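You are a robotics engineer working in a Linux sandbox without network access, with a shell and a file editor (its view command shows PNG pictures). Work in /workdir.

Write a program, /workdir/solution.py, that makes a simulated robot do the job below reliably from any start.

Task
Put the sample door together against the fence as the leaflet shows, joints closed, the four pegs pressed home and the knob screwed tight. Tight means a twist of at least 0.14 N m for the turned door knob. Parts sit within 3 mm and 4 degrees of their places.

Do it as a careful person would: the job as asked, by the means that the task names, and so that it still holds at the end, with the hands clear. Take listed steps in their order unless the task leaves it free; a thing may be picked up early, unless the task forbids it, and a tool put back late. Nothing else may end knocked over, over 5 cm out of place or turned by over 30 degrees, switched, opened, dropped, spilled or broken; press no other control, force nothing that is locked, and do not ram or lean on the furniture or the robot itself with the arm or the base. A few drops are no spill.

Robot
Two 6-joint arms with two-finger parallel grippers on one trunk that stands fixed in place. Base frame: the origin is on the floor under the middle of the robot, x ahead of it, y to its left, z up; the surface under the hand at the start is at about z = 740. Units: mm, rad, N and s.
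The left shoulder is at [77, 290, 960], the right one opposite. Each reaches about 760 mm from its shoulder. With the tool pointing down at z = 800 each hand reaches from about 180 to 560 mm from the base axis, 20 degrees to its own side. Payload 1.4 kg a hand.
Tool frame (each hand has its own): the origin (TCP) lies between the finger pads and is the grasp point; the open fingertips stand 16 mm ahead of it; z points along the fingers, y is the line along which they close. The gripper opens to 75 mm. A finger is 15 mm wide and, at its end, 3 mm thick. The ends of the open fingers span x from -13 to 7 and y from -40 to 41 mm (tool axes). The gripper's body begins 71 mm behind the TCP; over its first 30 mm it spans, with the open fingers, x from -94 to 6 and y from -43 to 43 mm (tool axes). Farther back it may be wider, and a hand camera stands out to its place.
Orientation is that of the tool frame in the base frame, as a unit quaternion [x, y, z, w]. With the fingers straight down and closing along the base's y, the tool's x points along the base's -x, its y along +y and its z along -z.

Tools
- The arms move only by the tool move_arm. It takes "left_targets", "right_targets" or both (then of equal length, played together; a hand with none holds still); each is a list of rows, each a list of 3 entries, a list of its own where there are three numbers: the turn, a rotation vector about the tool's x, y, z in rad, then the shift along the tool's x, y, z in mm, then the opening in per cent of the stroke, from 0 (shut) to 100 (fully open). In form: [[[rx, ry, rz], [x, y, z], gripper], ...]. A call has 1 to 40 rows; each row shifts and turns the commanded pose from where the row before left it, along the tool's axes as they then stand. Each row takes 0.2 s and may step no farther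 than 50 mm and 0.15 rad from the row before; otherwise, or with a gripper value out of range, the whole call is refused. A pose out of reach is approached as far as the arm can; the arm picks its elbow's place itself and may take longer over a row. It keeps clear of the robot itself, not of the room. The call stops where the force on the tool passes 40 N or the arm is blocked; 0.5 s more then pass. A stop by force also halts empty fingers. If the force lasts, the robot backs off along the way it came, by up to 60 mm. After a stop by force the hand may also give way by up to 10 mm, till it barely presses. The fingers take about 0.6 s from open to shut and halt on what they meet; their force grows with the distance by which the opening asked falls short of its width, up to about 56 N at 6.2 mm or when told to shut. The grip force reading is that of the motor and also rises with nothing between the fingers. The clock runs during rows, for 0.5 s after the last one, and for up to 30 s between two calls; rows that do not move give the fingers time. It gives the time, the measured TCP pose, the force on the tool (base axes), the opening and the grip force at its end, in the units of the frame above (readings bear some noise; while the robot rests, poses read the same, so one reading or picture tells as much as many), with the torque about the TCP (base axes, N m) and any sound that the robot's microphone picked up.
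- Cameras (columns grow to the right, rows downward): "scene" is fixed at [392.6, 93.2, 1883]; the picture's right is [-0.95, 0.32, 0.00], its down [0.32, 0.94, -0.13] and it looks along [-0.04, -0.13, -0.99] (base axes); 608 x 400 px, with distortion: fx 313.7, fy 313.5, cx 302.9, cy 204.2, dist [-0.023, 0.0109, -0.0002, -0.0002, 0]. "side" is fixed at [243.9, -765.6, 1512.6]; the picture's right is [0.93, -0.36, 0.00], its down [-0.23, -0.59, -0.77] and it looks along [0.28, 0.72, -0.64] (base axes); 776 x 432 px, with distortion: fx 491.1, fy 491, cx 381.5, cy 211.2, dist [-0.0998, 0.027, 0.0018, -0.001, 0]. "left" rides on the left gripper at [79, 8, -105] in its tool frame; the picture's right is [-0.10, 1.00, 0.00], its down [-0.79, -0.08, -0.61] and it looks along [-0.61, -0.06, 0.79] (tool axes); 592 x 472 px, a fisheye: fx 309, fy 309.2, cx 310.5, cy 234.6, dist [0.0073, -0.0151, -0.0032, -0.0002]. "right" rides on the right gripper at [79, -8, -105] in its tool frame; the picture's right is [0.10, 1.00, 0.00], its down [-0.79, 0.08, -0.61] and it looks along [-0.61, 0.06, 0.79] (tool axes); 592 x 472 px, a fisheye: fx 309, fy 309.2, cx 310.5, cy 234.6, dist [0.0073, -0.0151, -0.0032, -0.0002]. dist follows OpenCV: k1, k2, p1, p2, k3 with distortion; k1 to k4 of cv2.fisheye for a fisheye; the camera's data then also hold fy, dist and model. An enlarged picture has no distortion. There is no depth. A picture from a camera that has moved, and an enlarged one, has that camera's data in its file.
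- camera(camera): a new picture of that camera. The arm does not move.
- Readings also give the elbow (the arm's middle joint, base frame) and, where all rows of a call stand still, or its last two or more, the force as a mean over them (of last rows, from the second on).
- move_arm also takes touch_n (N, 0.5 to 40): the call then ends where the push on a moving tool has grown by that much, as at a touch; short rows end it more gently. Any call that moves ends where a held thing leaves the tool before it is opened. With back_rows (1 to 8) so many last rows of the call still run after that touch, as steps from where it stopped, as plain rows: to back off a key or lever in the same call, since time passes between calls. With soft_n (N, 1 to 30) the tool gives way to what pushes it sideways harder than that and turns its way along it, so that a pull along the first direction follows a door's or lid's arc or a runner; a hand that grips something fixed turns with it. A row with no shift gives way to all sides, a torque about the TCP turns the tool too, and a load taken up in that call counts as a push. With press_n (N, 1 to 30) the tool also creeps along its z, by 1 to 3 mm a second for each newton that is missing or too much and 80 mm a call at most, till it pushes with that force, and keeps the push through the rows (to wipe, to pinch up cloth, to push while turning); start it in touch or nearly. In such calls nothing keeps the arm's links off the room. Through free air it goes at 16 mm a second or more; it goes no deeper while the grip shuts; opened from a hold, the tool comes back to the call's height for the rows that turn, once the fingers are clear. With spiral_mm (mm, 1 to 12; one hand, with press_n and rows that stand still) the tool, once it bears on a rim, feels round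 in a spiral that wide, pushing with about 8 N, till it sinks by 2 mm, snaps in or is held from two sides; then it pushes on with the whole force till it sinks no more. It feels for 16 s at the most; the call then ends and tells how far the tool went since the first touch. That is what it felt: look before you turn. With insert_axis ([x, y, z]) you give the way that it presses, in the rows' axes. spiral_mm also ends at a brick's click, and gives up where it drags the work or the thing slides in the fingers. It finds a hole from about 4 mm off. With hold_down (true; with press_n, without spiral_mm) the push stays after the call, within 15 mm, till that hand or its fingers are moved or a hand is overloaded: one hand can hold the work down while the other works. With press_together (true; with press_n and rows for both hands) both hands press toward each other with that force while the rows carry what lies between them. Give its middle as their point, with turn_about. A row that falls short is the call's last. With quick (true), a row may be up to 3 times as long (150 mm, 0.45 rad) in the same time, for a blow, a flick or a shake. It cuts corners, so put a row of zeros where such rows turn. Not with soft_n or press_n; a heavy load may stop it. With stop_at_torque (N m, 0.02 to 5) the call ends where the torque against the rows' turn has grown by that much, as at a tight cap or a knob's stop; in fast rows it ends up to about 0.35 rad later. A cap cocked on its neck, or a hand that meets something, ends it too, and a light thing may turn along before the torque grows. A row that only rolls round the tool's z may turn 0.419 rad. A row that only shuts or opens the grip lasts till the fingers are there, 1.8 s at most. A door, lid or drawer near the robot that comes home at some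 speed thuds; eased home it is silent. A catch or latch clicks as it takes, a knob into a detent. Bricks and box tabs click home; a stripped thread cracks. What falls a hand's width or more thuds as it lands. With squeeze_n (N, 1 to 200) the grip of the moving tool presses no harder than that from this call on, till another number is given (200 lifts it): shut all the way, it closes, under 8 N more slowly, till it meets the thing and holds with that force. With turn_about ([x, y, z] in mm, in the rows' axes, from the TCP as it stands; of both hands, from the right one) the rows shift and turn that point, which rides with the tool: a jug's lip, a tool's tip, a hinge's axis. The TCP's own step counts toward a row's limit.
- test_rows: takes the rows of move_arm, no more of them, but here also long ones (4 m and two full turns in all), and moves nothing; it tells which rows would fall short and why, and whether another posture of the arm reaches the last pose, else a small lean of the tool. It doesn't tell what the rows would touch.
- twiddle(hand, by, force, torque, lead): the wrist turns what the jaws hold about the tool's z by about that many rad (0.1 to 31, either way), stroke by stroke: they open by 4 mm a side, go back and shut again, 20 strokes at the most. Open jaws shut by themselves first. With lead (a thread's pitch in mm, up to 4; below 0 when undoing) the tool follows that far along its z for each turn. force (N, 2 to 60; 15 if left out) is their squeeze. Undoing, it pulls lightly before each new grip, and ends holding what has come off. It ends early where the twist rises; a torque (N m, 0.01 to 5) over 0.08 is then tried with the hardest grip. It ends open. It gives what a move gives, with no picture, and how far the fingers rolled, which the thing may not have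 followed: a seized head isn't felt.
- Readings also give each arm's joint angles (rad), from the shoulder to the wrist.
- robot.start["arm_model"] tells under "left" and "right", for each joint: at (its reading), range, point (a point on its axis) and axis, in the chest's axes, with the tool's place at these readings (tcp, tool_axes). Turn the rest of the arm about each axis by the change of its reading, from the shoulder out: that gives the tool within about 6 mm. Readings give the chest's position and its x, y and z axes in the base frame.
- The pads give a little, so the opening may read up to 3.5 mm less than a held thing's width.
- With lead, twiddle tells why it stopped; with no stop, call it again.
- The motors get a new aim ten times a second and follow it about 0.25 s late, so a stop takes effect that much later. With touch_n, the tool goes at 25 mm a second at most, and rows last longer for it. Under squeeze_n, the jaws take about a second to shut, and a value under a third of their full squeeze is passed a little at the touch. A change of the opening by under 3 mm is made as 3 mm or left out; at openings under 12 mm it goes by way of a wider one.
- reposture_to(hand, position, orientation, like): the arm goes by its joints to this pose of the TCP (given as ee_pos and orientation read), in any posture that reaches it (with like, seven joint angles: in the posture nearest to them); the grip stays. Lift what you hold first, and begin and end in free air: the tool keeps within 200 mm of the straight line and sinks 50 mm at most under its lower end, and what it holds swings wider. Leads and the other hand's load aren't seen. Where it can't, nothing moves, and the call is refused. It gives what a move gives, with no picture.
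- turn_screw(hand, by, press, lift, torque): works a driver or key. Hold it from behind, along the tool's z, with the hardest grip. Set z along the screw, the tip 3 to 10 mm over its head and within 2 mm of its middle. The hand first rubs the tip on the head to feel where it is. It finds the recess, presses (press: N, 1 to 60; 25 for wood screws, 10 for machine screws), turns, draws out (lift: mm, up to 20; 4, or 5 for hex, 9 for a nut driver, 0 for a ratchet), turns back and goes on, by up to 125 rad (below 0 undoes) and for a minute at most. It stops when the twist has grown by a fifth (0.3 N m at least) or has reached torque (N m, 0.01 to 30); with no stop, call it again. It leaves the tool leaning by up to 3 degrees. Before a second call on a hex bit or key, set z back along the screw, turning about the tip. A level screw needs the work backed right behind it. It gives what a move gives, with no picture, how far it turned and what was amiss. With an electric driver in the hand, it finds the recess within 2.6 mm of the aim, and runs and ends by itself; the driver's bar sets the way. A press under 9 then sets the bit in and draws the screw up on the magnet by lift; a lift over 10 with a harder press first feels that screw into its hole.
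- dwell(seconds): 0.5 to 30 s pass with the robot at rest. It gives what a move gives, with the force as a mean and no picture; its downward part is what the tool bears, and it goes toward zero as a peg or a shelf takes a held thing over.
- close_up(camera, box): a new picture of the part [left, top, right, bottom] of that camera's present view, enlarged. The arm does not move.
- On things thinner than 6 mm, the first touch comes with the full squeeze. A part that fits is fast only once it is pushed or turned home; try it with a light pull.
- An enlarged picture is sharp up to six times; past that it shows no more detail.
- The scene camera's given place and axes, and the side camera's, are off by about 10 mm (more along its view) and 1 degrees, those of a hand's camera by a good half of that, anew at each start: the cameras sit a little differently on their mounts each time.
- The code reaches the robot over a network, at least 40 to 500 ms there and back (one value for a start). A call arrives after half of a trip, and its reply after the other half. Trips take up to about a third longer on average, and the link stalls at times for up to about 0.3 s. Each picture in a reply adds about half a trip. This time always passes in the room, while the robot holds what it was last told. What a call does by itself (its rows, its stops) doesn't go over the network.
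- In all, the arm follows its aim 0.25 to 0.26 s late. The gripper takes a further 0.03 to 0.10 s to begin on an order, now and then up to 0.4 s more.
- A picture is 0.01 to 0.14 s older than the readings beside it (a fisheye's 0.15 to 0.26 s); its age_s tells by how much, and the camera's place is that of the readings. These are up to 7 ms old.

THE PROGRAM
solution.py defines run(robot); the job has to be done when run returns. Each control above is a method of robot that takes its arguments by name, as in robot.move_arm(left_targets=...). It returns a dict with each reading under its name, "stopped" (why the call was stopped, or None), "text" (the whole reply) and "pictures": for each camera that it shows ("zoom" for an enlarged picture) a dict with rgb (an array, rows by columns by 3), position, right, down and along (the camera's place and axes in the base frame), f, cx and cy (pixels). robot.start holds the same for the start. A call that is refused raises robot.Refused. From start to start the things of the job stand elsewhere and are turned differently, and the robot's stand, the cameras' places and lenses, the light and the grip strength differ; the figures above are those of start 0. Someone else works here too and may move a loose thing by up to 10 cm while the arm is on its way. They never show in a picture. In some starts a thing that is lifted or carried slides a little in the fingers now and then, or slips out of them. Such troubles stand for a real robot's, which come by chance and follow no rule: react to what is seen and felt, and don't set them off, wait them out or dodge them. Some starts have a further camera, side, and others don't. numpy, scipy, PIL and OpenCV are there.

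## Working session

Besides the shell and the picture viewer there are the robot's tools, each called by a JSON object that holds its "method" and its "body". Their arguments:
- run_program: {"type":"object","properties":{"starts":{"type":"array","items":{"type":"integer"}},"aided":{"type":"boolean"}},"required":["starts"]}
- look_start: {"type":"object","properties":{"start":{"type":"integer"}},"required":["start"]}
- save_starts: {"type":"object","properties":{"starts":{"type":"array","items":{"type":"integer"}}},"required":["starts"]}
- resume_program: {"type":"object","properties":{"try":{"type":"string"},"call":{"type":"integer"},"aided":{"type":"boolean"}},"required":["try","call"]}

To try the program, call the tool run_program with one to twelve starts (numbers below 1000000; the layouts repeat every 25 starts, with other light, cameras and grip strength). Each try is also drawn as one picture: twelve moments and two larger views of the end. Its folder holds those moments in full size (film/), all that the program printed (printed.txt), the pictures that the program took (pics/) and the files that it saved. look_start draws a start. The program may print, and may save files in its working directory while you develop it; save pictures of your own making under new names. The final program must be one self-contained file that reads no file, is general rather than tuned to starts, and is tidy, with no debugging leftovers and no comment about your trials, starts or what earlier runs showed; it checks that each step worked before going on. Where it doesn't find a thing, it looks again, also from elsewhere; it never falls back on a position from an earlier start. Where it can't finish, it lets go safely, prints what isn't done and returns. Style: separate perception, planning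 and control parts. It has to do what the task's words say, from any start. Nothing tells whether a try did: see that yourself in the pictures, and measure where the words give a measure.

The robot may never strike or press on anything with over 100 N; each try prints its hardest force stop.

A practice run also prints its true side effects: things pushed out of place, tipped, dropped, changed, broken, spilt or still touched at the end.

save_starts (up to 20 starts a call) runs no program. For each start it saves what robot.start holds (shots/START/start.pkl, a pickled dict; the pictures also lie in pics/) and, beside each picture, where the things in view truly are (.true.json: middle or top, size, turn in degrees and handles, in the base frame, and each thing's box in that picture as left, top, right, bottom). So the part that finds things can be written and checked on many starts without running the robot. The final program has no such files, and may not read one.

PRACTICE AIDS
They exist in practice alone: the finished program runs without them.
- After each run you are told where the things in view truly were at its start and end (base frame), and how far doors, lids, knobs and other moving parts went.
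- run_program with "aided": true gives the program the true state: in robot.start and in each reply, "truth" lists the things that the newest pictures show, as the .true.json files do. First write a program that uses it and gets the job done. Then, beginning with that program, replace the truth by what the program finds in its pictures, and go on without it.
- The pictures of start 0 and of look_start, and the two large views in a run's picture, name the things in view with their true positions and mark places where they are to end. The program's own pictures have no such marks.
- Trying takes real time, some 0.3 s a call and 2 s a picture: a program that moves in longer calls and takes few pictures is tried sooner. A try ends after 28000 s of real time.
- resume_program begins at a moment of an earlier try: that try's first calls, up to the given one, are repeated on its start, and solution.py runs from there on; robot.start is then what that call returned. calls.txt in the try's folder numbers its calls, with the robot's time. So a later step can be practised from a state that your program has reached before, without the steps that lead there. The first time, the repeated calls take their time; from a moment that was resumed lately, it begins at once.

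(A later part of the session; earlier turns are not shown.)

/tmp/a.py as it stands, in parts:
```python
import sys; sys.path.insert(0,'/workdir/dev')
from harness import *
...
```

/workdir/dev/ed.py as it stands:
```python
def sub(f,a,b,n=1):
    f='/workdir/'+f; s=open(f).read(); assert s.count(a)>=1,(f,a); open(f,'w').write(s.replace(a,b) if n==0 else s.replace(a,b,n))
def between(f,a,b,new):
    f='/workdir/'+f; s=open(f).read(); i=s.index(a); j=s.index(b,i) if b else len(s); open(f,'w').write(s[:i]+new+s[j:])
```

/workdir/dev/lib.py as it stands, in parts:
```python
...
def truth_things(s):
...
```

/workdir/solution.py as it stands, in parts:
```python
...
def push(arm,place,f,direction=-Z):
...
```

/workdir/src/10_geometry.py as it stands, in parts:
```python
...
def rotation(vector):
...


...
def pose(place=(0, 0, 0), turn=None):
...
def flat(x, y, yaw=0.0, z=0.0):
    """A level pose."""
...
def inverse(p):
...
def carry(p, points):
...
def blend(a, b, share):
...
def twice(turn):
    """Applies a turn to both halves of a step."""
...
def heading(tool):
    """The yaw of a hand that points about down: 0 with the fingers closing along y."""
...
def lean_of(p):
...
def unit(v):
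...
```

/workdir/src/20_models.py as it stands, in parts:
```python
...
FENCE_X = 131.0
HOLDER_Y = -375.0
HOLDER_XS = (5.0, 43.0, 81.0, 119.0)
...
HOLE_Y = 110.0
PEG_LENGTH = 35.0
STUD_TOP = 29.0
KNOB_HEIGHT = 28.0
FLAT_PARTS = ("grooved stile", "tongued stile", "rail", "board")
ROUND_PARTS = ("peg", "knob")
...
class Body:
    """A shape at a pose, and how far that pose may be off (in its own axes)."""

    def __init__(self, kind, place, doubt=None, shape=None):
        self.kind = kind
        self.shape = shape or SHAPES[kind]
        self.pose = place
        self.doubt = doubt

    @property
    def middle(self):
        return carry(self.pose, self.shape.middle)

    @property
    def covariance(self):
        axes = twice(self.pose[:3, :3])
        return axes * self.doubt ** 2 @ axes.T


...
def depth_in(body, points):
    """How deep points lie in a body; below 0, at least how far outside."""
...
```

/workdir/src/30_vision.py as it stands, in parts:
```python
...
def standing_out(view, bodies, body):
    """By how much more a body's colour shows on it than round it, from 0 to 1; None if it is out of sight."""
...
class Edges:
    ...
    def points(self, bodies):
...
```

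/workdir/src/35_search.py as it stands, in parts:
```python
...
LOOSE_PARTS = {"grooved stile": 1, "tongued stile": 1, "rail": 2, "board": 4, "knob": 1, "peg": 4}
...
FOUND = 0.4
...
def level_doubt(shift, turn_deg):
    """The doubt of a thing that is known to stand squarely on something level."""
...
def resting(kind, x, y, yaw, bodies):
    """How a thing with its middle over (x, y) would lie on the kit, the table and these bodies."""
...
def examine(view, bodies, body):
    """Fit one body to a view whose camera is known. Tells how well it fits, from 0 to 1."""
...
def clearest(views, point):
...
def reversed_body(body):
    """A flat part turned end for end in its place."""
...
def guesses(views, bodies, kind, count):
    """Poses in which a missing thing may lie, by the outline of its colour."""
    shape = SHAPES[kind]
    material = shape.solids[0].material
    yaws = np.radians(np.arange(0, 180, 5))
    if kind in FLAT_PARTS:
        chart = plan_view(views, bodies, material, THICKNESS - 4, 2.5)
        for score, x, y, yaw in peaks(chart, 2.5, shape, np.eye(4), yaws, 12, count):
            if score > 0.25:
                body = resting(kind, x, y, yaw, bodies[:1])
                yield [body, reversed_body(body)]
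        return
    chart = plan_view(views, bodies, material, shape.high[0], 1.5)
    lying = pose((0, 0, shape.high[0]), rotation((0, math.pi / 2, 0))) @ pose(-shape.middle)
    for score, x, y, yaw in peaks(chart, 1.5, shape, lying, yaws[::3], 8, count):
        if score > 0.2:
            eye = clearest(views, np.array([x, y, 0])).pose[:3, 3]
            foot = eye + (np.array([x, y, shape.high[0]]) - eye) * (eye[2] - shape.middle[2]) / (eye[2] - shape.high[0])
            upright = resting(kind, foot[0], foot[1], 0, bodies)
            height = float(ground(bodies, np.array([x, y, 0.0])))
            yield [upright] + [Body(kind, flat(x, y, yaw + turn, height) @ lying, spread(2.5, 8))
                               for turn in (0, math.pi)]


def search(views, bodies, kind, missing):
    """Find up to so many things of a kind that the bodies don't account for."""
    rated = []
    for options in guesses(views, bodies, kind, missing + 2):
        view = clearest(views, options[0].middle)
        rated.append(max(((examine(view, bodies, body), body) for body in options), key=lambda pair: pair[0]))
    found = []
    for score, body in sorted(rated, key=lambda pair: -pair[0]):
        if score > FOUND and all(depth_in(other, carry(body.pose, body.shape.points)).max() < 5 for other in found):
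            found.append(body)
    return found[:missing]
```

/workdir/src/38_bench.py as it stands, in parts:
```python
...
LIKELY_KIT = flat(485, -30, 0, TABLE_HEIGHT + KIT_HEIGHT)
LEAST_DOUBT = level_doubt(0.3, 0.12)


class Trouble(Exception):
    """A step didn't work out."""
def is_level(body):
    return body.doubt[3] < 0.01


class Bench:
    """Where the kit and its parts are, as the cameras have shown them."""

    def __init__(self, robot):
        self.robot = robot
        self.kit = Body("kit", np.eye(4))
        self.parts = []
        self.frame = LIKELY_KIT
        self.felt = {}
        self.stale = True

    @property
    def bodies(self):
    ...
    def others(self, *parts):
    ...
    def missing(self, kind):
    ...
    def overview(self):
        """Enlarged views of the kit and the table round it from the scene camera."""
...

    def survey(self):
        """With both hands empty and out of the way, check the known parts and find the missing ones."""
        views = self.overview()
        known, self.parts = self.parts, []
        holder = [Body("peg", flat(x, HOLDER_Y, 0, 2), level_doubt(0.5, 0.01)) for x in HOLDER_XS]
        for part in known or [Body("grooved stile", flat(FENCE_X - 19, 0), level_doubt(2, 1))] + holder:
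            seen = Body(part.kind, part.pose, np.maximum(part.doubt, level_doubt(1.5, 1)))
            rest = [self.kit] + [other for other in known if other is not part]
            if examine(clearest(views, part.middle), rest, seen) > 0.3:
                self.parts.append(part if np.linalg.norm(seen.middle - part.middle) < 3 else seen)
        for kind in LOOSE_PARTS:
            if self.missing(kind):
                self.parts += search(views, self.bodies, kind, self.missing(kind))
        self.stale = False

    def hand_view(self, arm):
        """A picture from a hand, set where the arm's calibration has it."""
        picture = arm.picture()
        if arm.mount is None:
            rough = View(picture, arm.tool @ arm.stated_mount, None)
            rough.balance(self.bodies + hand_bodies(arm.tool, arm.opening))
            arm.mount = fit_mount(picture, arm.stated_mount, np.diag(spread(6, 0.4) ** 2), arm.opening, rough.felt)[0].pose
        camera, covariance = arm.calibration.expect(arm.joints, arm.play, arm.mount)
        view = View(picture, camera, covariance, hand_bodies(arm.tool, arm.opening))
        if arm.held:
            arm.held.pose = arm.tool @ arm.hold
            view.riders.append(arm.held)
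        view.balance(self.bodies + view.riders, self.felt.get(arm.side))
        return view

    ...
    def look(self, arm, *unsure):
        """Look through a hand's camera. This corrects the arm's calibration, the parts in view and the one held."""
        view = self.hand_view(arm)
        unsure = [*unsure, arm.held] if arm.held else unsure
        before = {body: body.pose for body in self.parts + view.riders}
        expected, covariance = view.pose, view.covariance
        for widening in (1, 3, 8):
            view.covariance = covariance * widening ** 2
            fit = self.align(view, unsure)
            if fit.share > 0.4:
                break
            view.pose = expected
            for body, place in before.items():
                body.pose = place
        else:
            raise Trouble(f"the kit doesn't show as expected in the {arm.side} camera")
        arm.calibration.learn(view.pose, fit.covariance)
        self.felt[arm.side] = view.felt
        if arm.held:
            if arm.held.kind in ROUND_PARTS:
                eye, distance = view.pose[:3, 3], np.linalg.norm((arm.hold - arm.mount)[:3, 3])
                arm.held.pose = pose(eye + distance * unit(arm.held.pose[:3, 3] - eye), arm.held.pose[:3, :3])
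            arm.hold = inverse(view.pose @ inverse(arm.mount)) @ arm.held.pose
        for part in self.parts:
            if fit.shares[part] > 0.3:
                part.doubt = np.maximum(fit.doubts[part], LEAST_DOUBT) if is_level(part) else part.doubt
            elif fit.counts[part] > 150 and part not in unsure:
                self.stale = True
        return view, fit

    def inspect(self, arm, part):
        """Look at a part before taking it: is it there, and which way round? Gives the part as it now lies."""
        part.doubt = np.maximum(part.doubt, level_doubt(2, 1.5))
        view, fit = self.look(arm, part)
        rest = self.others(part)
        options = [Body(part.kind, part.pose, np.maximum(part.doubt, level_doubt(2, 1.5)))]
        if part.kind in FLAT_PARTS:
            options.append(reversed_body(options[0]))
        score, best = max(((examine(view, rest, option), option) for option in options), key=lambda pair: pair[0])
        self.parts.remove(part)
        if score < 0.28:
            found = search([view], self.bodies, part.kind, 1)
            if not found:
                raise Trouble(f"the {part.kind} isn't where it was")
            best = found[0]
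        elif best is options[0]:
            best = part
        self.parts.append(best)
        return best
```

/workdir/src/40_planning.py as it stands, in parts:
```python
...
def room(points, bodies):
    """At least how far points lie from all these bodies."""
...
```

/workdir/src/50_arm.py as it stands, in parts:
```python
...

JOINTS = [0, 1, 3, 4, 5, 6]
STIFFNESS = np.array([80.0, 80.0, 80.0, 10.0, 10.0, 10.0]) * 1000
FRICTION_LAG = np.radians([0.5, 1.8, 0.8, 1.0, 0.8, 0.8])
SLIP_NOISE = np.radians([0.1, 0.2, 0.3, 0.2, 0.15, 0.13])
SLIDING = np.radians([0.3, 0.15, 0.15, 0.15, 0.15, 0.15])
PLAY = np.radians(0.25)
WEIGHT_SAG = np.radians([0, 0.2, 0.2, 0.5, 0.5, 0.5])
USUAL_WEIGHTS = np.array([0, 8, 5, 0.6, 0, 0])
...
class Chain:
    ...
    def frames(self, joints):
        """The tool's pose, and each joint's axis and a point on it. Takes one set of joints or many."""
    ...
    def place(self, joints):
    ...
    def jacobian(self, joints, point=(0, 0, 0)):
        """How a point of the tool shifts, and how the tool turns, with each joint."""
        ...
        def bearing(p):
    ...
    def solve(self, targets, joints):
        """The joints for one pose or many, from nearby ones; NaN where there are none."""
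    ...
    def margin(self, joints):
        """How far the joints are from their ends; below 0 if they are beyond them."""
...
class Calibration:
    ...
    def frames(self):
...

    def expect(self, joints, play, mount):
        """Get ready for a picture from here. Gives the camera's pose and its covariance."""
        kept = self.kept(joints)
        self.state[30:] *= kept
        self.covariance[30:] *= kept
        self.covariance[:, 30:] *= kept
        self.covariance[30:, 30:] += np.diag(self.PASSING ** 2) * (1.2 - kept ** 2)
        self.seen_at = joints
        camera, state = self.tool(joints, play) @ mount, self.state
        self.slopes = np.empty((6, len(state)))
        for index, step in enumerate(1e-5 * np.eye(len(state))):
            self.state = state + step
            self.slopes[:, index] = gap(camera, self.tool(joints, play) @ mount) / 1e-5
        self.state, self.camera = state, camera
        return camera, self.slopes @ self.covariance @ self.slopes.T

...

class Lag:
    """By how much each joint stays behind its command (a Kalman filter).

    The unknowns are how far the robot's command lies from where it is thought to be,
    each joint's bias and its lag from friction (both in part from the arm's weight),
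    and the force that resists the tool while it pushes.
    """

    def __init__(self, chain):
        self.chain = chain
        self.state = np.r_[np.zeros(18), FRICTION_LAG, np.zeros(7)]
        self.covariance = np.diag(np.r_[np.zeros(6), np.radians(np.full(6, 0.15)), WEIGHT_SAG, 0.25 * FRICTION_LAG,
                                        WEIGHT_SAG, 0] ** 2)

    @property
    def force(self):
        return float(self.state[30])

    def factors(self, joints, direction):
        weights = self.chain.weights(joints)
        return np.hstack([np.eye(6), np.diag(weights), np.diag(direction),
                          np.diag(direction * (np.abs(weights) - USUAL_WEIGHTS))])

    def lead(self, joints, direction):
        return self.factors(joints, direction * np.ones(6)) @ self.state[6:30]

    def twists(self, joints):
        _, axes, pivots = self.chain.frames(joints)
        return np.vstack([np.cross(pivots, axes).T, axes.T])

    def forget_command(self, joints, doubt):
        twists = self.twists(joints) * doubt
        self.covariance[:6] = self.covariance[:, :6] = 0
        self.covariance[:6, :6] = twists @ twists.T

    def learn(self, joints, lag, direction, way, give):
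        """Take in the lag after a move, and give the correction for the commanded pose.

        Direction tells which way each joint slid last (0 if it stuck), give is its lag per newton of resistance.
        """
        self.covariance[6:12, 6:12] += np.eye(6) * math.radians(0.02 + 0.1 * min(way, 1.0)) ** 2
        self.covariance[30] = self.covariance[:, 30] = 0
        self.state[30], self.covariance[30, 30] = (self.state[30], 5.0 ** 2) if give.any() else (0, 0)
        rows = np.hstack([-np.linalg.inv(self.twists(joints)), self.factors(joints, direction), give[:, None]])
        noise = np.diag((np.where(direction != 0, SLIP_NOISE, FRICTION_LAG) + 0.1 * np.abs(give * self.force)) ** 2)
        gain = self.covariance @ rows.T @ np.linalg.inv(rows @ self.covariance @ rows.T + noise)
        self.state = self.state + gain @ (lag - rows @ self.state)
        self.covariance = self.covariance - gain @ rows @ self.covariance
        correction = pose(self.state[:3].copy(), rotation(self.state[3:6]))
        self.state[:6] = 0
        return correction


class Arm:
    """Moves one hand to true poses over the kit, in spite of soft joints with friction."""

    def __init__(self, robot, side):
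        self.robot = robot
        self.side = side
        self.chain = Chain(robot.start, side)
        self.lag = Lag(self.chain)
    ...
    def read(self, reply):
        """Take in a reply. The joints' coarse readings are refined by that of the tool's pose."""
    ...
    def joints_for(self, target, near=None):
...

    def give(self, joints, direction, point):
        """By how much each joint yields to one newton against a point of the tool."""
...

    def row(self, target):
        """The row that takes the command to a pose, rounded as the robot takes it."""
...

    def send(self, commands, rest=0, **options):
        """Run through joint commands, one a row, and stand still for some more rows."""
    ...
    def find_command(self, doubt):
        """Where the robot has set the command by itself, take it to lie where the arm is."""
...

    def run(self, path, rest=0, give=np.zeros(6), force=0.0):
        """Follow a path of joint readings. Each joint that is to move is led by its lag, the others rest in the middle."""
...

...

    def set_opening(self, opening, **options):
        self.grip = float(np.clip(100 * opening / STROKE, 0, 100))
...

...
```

View /tmp/m.png

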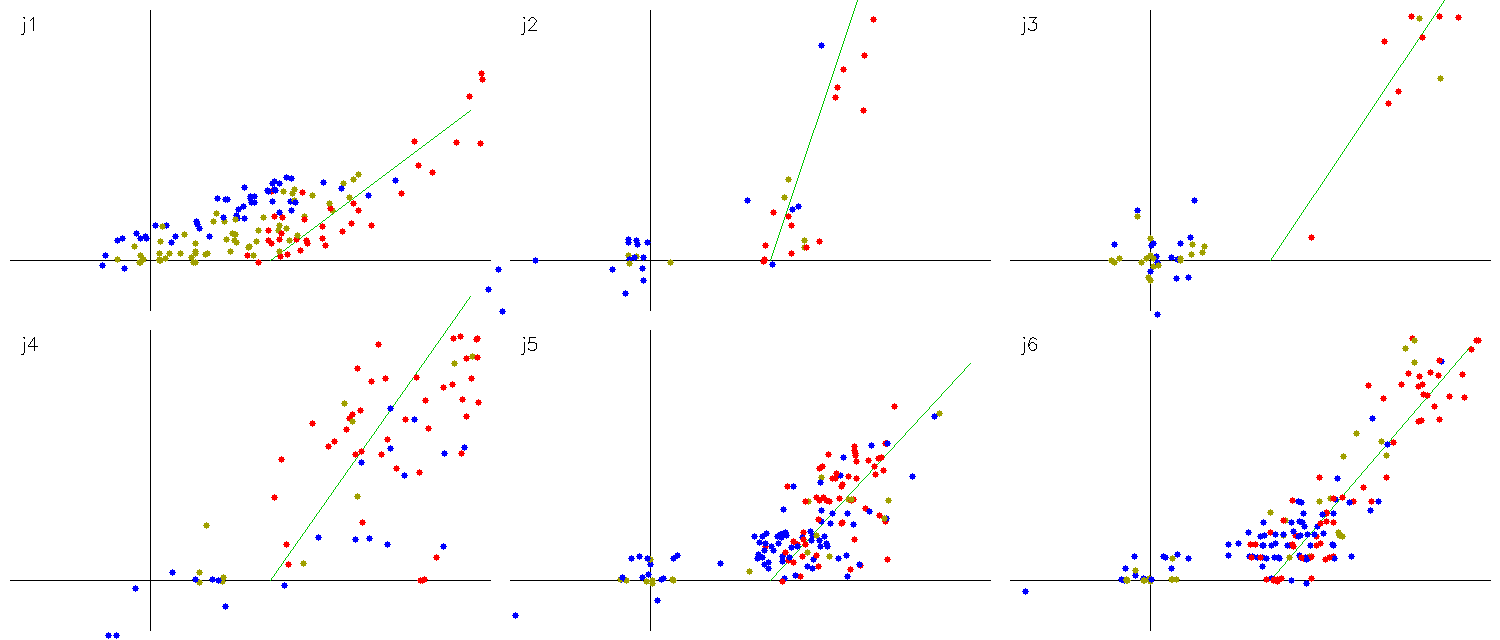

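```bash
cd /workdir; cp -r src /tmp/src_bak1; cat > /tmp/e.py <<'EOF'
import sys; sys.path.insert(0,'/workdir/dev')
from ed import *
f='src/50_arm.py'
between(f,'class Lag:','class Arm:','''class Lag:
    """By how much each joint stays behind its command (a Kalman filter).

    The unknowns are how far the robot's command lies from where it is thought to be,
    each joint's bias and its lag from friction (both in part from the arm's weight).
    """

    def __init__(self, chain):
        self.chain = chain
        self.state = np.r_[np.zeros(18), FRICTION_LAG, np.zeros(6)]
        self.covariance = np.diag(np.r_[np.zeros(6), np.radians(np.full(6, 0.15)), WEIGHT_SAG, 0.25 * FRICTION_LAG,
                                        WEIGHT_SAG] ** 2)

    def factors(self, joints, direction):
        weights = self.chain.weights(joints)
        return np.hstack([np.eye(6), np.diag(weights), np.diag(direction),
                          np.diag(direction * (np.abs(weights) - USUAL_WEIGHTS))])

    def lead(self, joints, direction):
        return self.factors(joints, direction * np.ones(6)) @ self.state[6:]

    def twists(self, joints):
        _, axes, pivots = self.chain.frames(joints)
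        return np.vstack([np.cross(pivots, axes).T, axes.T])

    def forget_command(self, joints, doubt):
        twists = self.twists(joints) * doubt
        self.covariance[:6] = self.covariance[:, :6] = 0
        self.covariance[:6, :6] = twists @ twists.T

    def learn(self, joints, lag, direction, way):
        """Take in the lag after a move, and give the correction for the commanded pose.

        Direction tells which way each joint slid last (0 if it stuck). A lag
        that is far from the expected one comes from a touch and counts little.
        """
        self.covariance[6:12, 6:12] += np.eye(6) * math.radians(0.02 + 0.1 * min(way, 1.0)) ** 2
        rows = np.hstack([-np.linalg.inv(self.twists(joints)), self.factors(joints, direction)])
        noise = np.diag(np.where(direction != 0, SLIP_NOISE, FRICTION_LAG) ** 2)
        expected, surprise = rows @ self.covariance @ rows.T, lag - rows @ self.state
        oddness = surprise @ np.linalg.solve(expected + noise, surprise)
        gain = self.covariance @ rows.T @ np.linalg.inv(expected + noise * max(1.0, oddness / 20) ** 2)
        self.state = self.state + gain @ surprise
        self.covariance = self.covariance - gain @ rows @ self.covariance
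        correction = pose(self.state[:3].copy(), rotation(self.state[3:6]))
        self.state[:6] = 0
        return correction


''')
between(f,'    def give(self','    def row(self','''    def slopes(self, point):
        """How a point of the tool shifts over the kit, and how the tool turns, with each joint."""
        return twice(self.calibration.frames()[0][:3, :3].T) @ self.chain.jacobian(self.joints, point)

    def plunge(self, point):
        """Where a point of the tool goes for each mm of height as the shoulder alone turns."""
        way = self.slopes(point)[:3, SHOULDER]
        return way / way[2]

''')
between(f,'    def run(self','    def set_opening','''    def take_over(self, reply):
        """Go on after a call in which the robot moved the hand by itself."""
        self.read(reply)
        self.find_command(2 * FRICTION_LAG)

    def run(self, path, rest=0, load=None):
        """Follow a path of joint readings. Each joint that is to move is led by its lag, the others rest in the middle.

        A move in touch has a load: by how much more the joints are led, so that they push.
        """
        stops = np.vstack([self.joints, *path])
        directions = np.sign(np.diff(stops, axis=0)) * (np.abs(np.diff(stops, axis=0)) > 1e-5)
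        if len(path) > 1:
            path, directions = stops, np.vstack([directions[0], directions])
        self.send([joints + self.lag.lead(joints, direction) + (0 if load is None else load)
                   for joints, direction in zip(path, directions)], rest)
        moved = (self.joints - np.where(directions[-1] > 0, stops.min(axis=0), stops.max(axis=0))) * directions[-1]
        self.play = np.where(moved > 2 * PLAY, directions[-1], self.play)
        if load is None:
            slid, way = np.where(moved > SLIDING, directions[-1], 0), float(np.linalg.norm(self.joints - stops[0]))
            self.commanded = self.lag.learn(self.joints, self.command - self.joints, slid, way) @ self.commanded
            self.command = self.chain.solve(self.commanded, self.command)

    def swing(self, target, pace=30.0):
        """Go to a pose with the hand's height and lean kept even: straight with a load, else as the joints like best."""
        start, goal = self.tool, self.joints_for(target)
        count = int(1.3 * max(np.linalg.norm(gap(start, target)[:3]), 300 * np.abs(goal - self.joints).max()) / pace) + 3
        shares = np.arange(1, count + 1) / count
        leans = [pose((0, 0, end[2, 3]), rotation((0, 0, -heading(end))) @ end[:3, :3]) for end in (start, target)]
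        path = []
        for share in 0.3 * shares + 0.7 * (3 * shares ** 2 - 2 * shares ** 3):
            plain = self.joints + share * (goal - self.joints)
            tool = self.calibration.tool(plain, self.play)
            over = (blend(start, target, share) if self.held else tool)[:2, 3]
            even = self.calibration.joints(flat(*over, heading(tool)) @ blend(*leans, share), plain, self.play)
            path.append(even if self.chain.margin(even) > 0 else plain)
        self.run(path, rest=1)

    def line(self, target, pace=8.0, force=None, point=(0, 0, FINGERTIP)):
        """Move the tool straight to a pose, in touch with a force at one of its points."""
        start = self.tool
        whole = gap(start, target)
        count = int(max(np.linalg.norm(whole[:3]), 150 * np.linalg.norm(whole[3:])) / pace) + 1
        path = [self.joints]
        for share in np.arange(1, count + 1) / count:
            path.append(self.joints_for(blend(start, target, share), path[-1]))
        self.run(path[1:], 1, None if force is None else self.slopes(point)[:3].T @ force / STIFFNESS)

    def dip(self, depth, point):
        """Lower a point of the tool by the shoulder alone. That way is exact, as no other joint slips."""
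        step = np.eye(6)[SHOULDER] * -depth / self.slopes(point)[2, SHOULDER]
        self.run([self.joints + step * share for share in (0.33, 0.67, 1)], 1, np.zeros(6))

    def relax(self):
        self.run([self.joints], 1, np.zeros(6))

    def error(self, target, point=(0, 0, 0)):
        """The step that would bring a point of the tool to where the target has it."""
        return gap(self.tool @ pose(point), target @ pose(point))

    def measure(self, tolerance, point, dipping):
        """Turns an error into shares of the tolerance. Before a dip, what counts sideways is where the dip would end."""
        scale = np.eye(6)
        if dipping:
            scale[:2, 2] = -self.plunge(point)[:2]
        return scale / tolerance[:, None]

    def correction(self, error, measure, point):
        """The joint steps likeliest to bring an error within its tolerance. Each joint that moves adds its slip."""
        slopes, wanted = measure @ self.slopes(point), measure @ error
        options = []
        for chosen in np.array(list(itertools.product((False, True), repeat=6)))[1:]:
            step = np.zeros(6)
            step[chosen] = np.linalg.lstsq(slopes[:, chosen], wanted, rcond=None)[0]
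            left = wanted - slopes @ step
            scatter = np.linalg.norm(slopes * SLIP_NOISE * np.where(chosen, 1, 0.15), axis=1)
            options.append((np.prod(ndtr((1 - left) / scatter) - ndtr((-1 - left) / scatter)), step))
        return max(options, key=lambda option: option[0])[1]

    def settle(self, target, tolerance, point=(0, 0, 0), dipping=False, tries=8):
        """Correct the pose till a point of the tool is within the tolerance, which widens a little with each try."""
        measure = self.measure(tolerance, point, dipping)
        for attempt in range(tries + 1):
            error = self.error(target, point)
            if np.abs(measure @ error).max() <= 1 + 0.08 * attempt:
                return
            if attempt < tries:
                self.run([self.joints + self.correction(error, measure, point)], rest=1)
        if np.linalg.norm(error[:3]) > 5:
            raise Trouble(f"the {self.side} hand is held back by {error[:3].round()} mm")

''')
sub(f,'JOINTS = [0, 1, 3, 4, 5, 6]\n','JOINTS = [0, 1, 3, 4, 5, 6]\nSHOULDER = 1\n')
sub(f,'''    def expect(self, joints''','''    def bearing(self, place):
        """The yaw in which a place on the kit lies from the shoulder."""
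        away = place[:3, 3] - carry(inverse(self.frames()[0]), self.chain.pivots[0])
        return math.atan2(away[1], away[0])

    def expect(self, joints''')

f='src/38_bench.py'
between(f,'    def survey(self','    def hand_view','''    def survey(self):
        """With both hands empty and out of the way, check the known parts and find the missing ones."""
        views = self.overview()
        known, self.parts, unsure = self.parts, [], []
        holder = [Body("peg", flat(x, HOLDER_Y, 0, PEG_FOOT), level_doubt(0.5, 0.01)) for x in HOLDER_XS]
        for part in known or [Body("grooved stile", flat(FENCE_X - 19, 0), level_doubt(2, 1))] + holder:
            view, rest = clearest(views, part.middle), [self.kit] + [other for other in known if other is not part]
            seen = Body(part.kind, part.pose, np.maximum(part.doubt, level_doubt(1.5, 1)))
            if examine(view, rest, seen) > STILL_THERE:
                if np.linalg.norm(seen.middle - part.middle) > 2:
                    part.pose, part.doubt = seen.pose, seen.doubt
                self.parts.append(part)
            elif part in self.fastened:
                self.parts.append(part)
            elif (standing_out(view, rest + [part], part) or 0) > 0.4:
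                unsure.append(part)
        self.find_missing(views)
        for part in unsure:
            if self.missing(part.kind) and not any(overlap(part, other) for other in self.parts):
                self.parts.append(part)
        self.stale = False

    def find_missing(self, views):
        for kind in LOOSE_PARTS:
            if self.missing(kind):
                self.parts += search(views, self.bodies, kind, self.missing(kind))

''')
between(f,'        for part in self.parts:\n            if fit.shares[part] > 0.3:',None,'''        for part in self.parts:
            if fit.counts[part] > 100 and fit.shares[part] < 0.4:
                self.follow(view, part, fit.shares[part])
            elif fit.shares[part] > 0.3 and is_level(part):
                part.doubt = np.maximum(fit.doubts[part], LEAST_DOUBT)
        return view, fit

    def follow(self, view, part, share):
        """Look near by for a part that fits badly where it was."""
        seen = Body(part.kind, part.pose, np.maximum(part.doubt, level_doubt(6, 3)))
        score = examine(view, self.others(part), seen)
        if score > max(FOUND, share + 0.1):
            part.pose, part.doubt = seen.pose, np.maximum(part.doubt, level_doubt(1, 0.5))
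        elif share < 0.2:
            self.stale = True

    def inspect(self, arm, part):
        """Look at a part before touching it: is it there, and which way round?"""
        part.doubt = np.maximum(part.doubt, level_doubt(2, 1.5))
        view, _ = self.look(arm, part)
        options = [Body(part.kind, part.pose, np.maximum(part.doubt, level_doubt(2, 1.5)))]
        if part.kind in FLAT_PARTS:
            options.append(reversed_body(options[0]))
        scores = [examine(view, self.others(part), option) for option in options]
        if max(scores) < STILL_THERE:
            raise Trouble(f"the {part.kind} isn't where it was")
        if scores[-1] > scores[0]:
            part.pose = options[-1].pose
        if part.kind in ROUND_PARTS:
            part.pose = trued(part.pose)
''')
sub(f,'''        self.parts = []
        self.frame''','''        self.parts = []
        self.fastened = []
        self.frame''')
sub(f,'LEAST_DOUBT = level_doubt(0.3, 0.12)\n','LEAST_DOUBT = level_doubt(0.3, 0.12)\nSTILL_THERE = 0.28\n')
sub(f,'''    return body.doubt[3] < 0.01
''','''    return body.doubt[3] < 0.01


def is_upright(place):
    return lean_of(place) < 0.4


def trued(place):
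    """A round thing's pose. If it lies, it is rolled about its own axis till its x points down."""
    if is_upright(place) or place[2, 2] < -0.9:
        return place
    across = unit(np.cross((0, 0, 1), place[:3, 2]))
    return pose(place[:3, 3], np.stack([np.cross(across, place[:3, 2]), across, place[:3, 2]], axis=1))
''')
f='src/35_search.py'
sub(f,'all(depth_in(other, carry(body.pose, body.shape.points)).max() < 5 for other in found)','not any(overlap(body, other) for other in found)')
sub(f,'''def search(views''','''def overlap(body, other):
    """Whether two bodies claim the same room."""
    if np.linalg.norm(body.middle - other.middle) < 6:
        return True
    core = body.middle + 0.6 * (carry(body.pose, body.shape.points) - body.middle)
    return depth_in(other, core).max() > 2


def search(views''')
sub(f,'''                body = resting(kind, x, y, yaw, bodies[:1])
                yield [body, reversed_body(body)]
''','''                options = [resting(kind, x, y, yaw, bodies[:1])]
                if any(overlap(options[0], other) for other in bodies[1:]):
                    options.append(resting(kind, x, y, yaw, bodies))
                yield options + [reversed_body(option) for option in options]
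''')
sub('src/20_models.py','PEG_LENGTH = 35.0\n','PEG_LENGTH = 35.0\nPEG_FOOT = 2.0\n')
sub('src/20_models.py','''    @property
    def covariance(self):''','''    @property
    def bottom(self):
        return carry(self.pose, self.shape.corners)[:, 2].min()

    @property
    def covariance(self):''')
EOF
python3 /tmp/e.py; cat /tmp/a.py | head -30; python3 - <<'EOF'
import sys; sys.path.insert(0,'/workdir/dev')
from lib import *
for s in (1,8,12,13,15,19,23):
    print(s,[(t['name'][:13],(np.array(t['centre'])-[*[k for k in truth_things(s) if 'kit' in k['name']][0]['centre'][:2],757]).round().tolist(),t['yaw'],t['tilt']) for t in truth_things(s) if t['tilt']>2 or t['centre'][2]<760 and 'kit' not in t['name']])
EOF
```

```text
import sys; sys.path.insert(0,'/workdir/dev')
from harness import *
class R: pass
for s in range(25):
    r=R(); r.start=start_of(s); w=Worker(r); K,B=truth_world(truth_things(s)); out=''
    for a in w.arms:
        a.calibration=Calibration(a.chain,K); side=1 if a.side=='left' else -1
        if s==0: print(a.chain.place(PARKED)[:3,3],a.chain.axes.round(1).tolist(),a.chain.low,a.chain.high)
        out+=v(a.calibration.margins(np.array([pointing(x,side*y,z,side*yaw,tilt) for x, y, z, yaw, tilt in ((-40, 90, 130, 0, 0.3), (-90, 130, 100, -1.2, 0.2), (-20, 250, 90, 0, 0.3))])),2)
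    t=time.time()
    rails=sorted([b for b in B if b.kind=='rail'],key=lambda b:-b.pose[1,3]); boards=sorted([b for b in B if b.kind=='board'],key=lambda b:b.pose[0,3]); st=[b for b in B if b.kind=='tongued stile']
    for p,goals in [(rails[0],[flat(-11,-111),flat(21,-111)]),(rails[-1],[flat(-11,111,np.pi),flat(21,111,np.pi)])]+[(b,[flat(-103,0)]) for b in boards]+[(b,[flat(-100,0)]) for b in st]:
        B.remove(p); way=best_way(w.arms,flat_grips(p.kind),[p.pose,*goals],B)
        if way: out+=f' {way[0].side[0]}{ts(way[1].tool).split()[-1][:-3]}'
        else:
            so=stopover(w.arms,p,goals,B); out+=' X' if so is None else ' S'+v([*so[:2,3],yaw_of(so)*57.3],0)
    print(s,v(K[:2,3],0),out,'%.0fs'%(time.time()-t))
1 [('tongued board', [-172.0, 385.0, -2.0], 83.0, 33)]
8 [('tongued board', [-158.0, 15.0, 6.0], -73.0, 18)]
12 [('tongued stile', [-162.0, -353.0, 10.0], -79.0, 19)]
13 [('tongued board', [-151.0, 397.0, 8.0], -120.0, 16)]
15 [('tongued board', [-177.0, 216.0, -8.0], -91.0, 0)]
19 []
23 []
```

```bash
cd /workdir; ls; wc -l src/* dev/*
```

```text
dev
pics
runs
shots
showtruth.py
showtruth2.py
solution.py
src
start0
truth.txt
     12 src/00_head.py
     84 src/10_geometry.py
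    208 src/20_models.py
    375 src/30_vision.py
    173 src/35_search.py
    183 src/38_bench.py
    142 src/40_planning.py
    402 src/50_arm.py
    184 src/60_skills.py
      0 dev/__pycache__
     41 dev/bundle.py
    168 dev/core0.py
     10 dev/devlog.py
      4 dev/ed.py
     62 dev/explib.py
     44 dev/finger.py
     53 dev/finger2.py
     90 dev/harness.py
     30 dev/kin.py
     10 dev/lagdata.py
     27 dev/lagfit.py
     36 dev/lib.py
      8 dev/mont.py
     17 dev/ortho.py
     19 dev/plot.py
     15 dev/t1.py
     16 dev/t2.py
     17 dev/t3.py
     35 dev/t4.py
     23 dev/t5.py
     22 dev/t6.py
     21 dev/t7.py
     19 dev/t_hand.py
     31 dev/t_search.py
   2581 total
```

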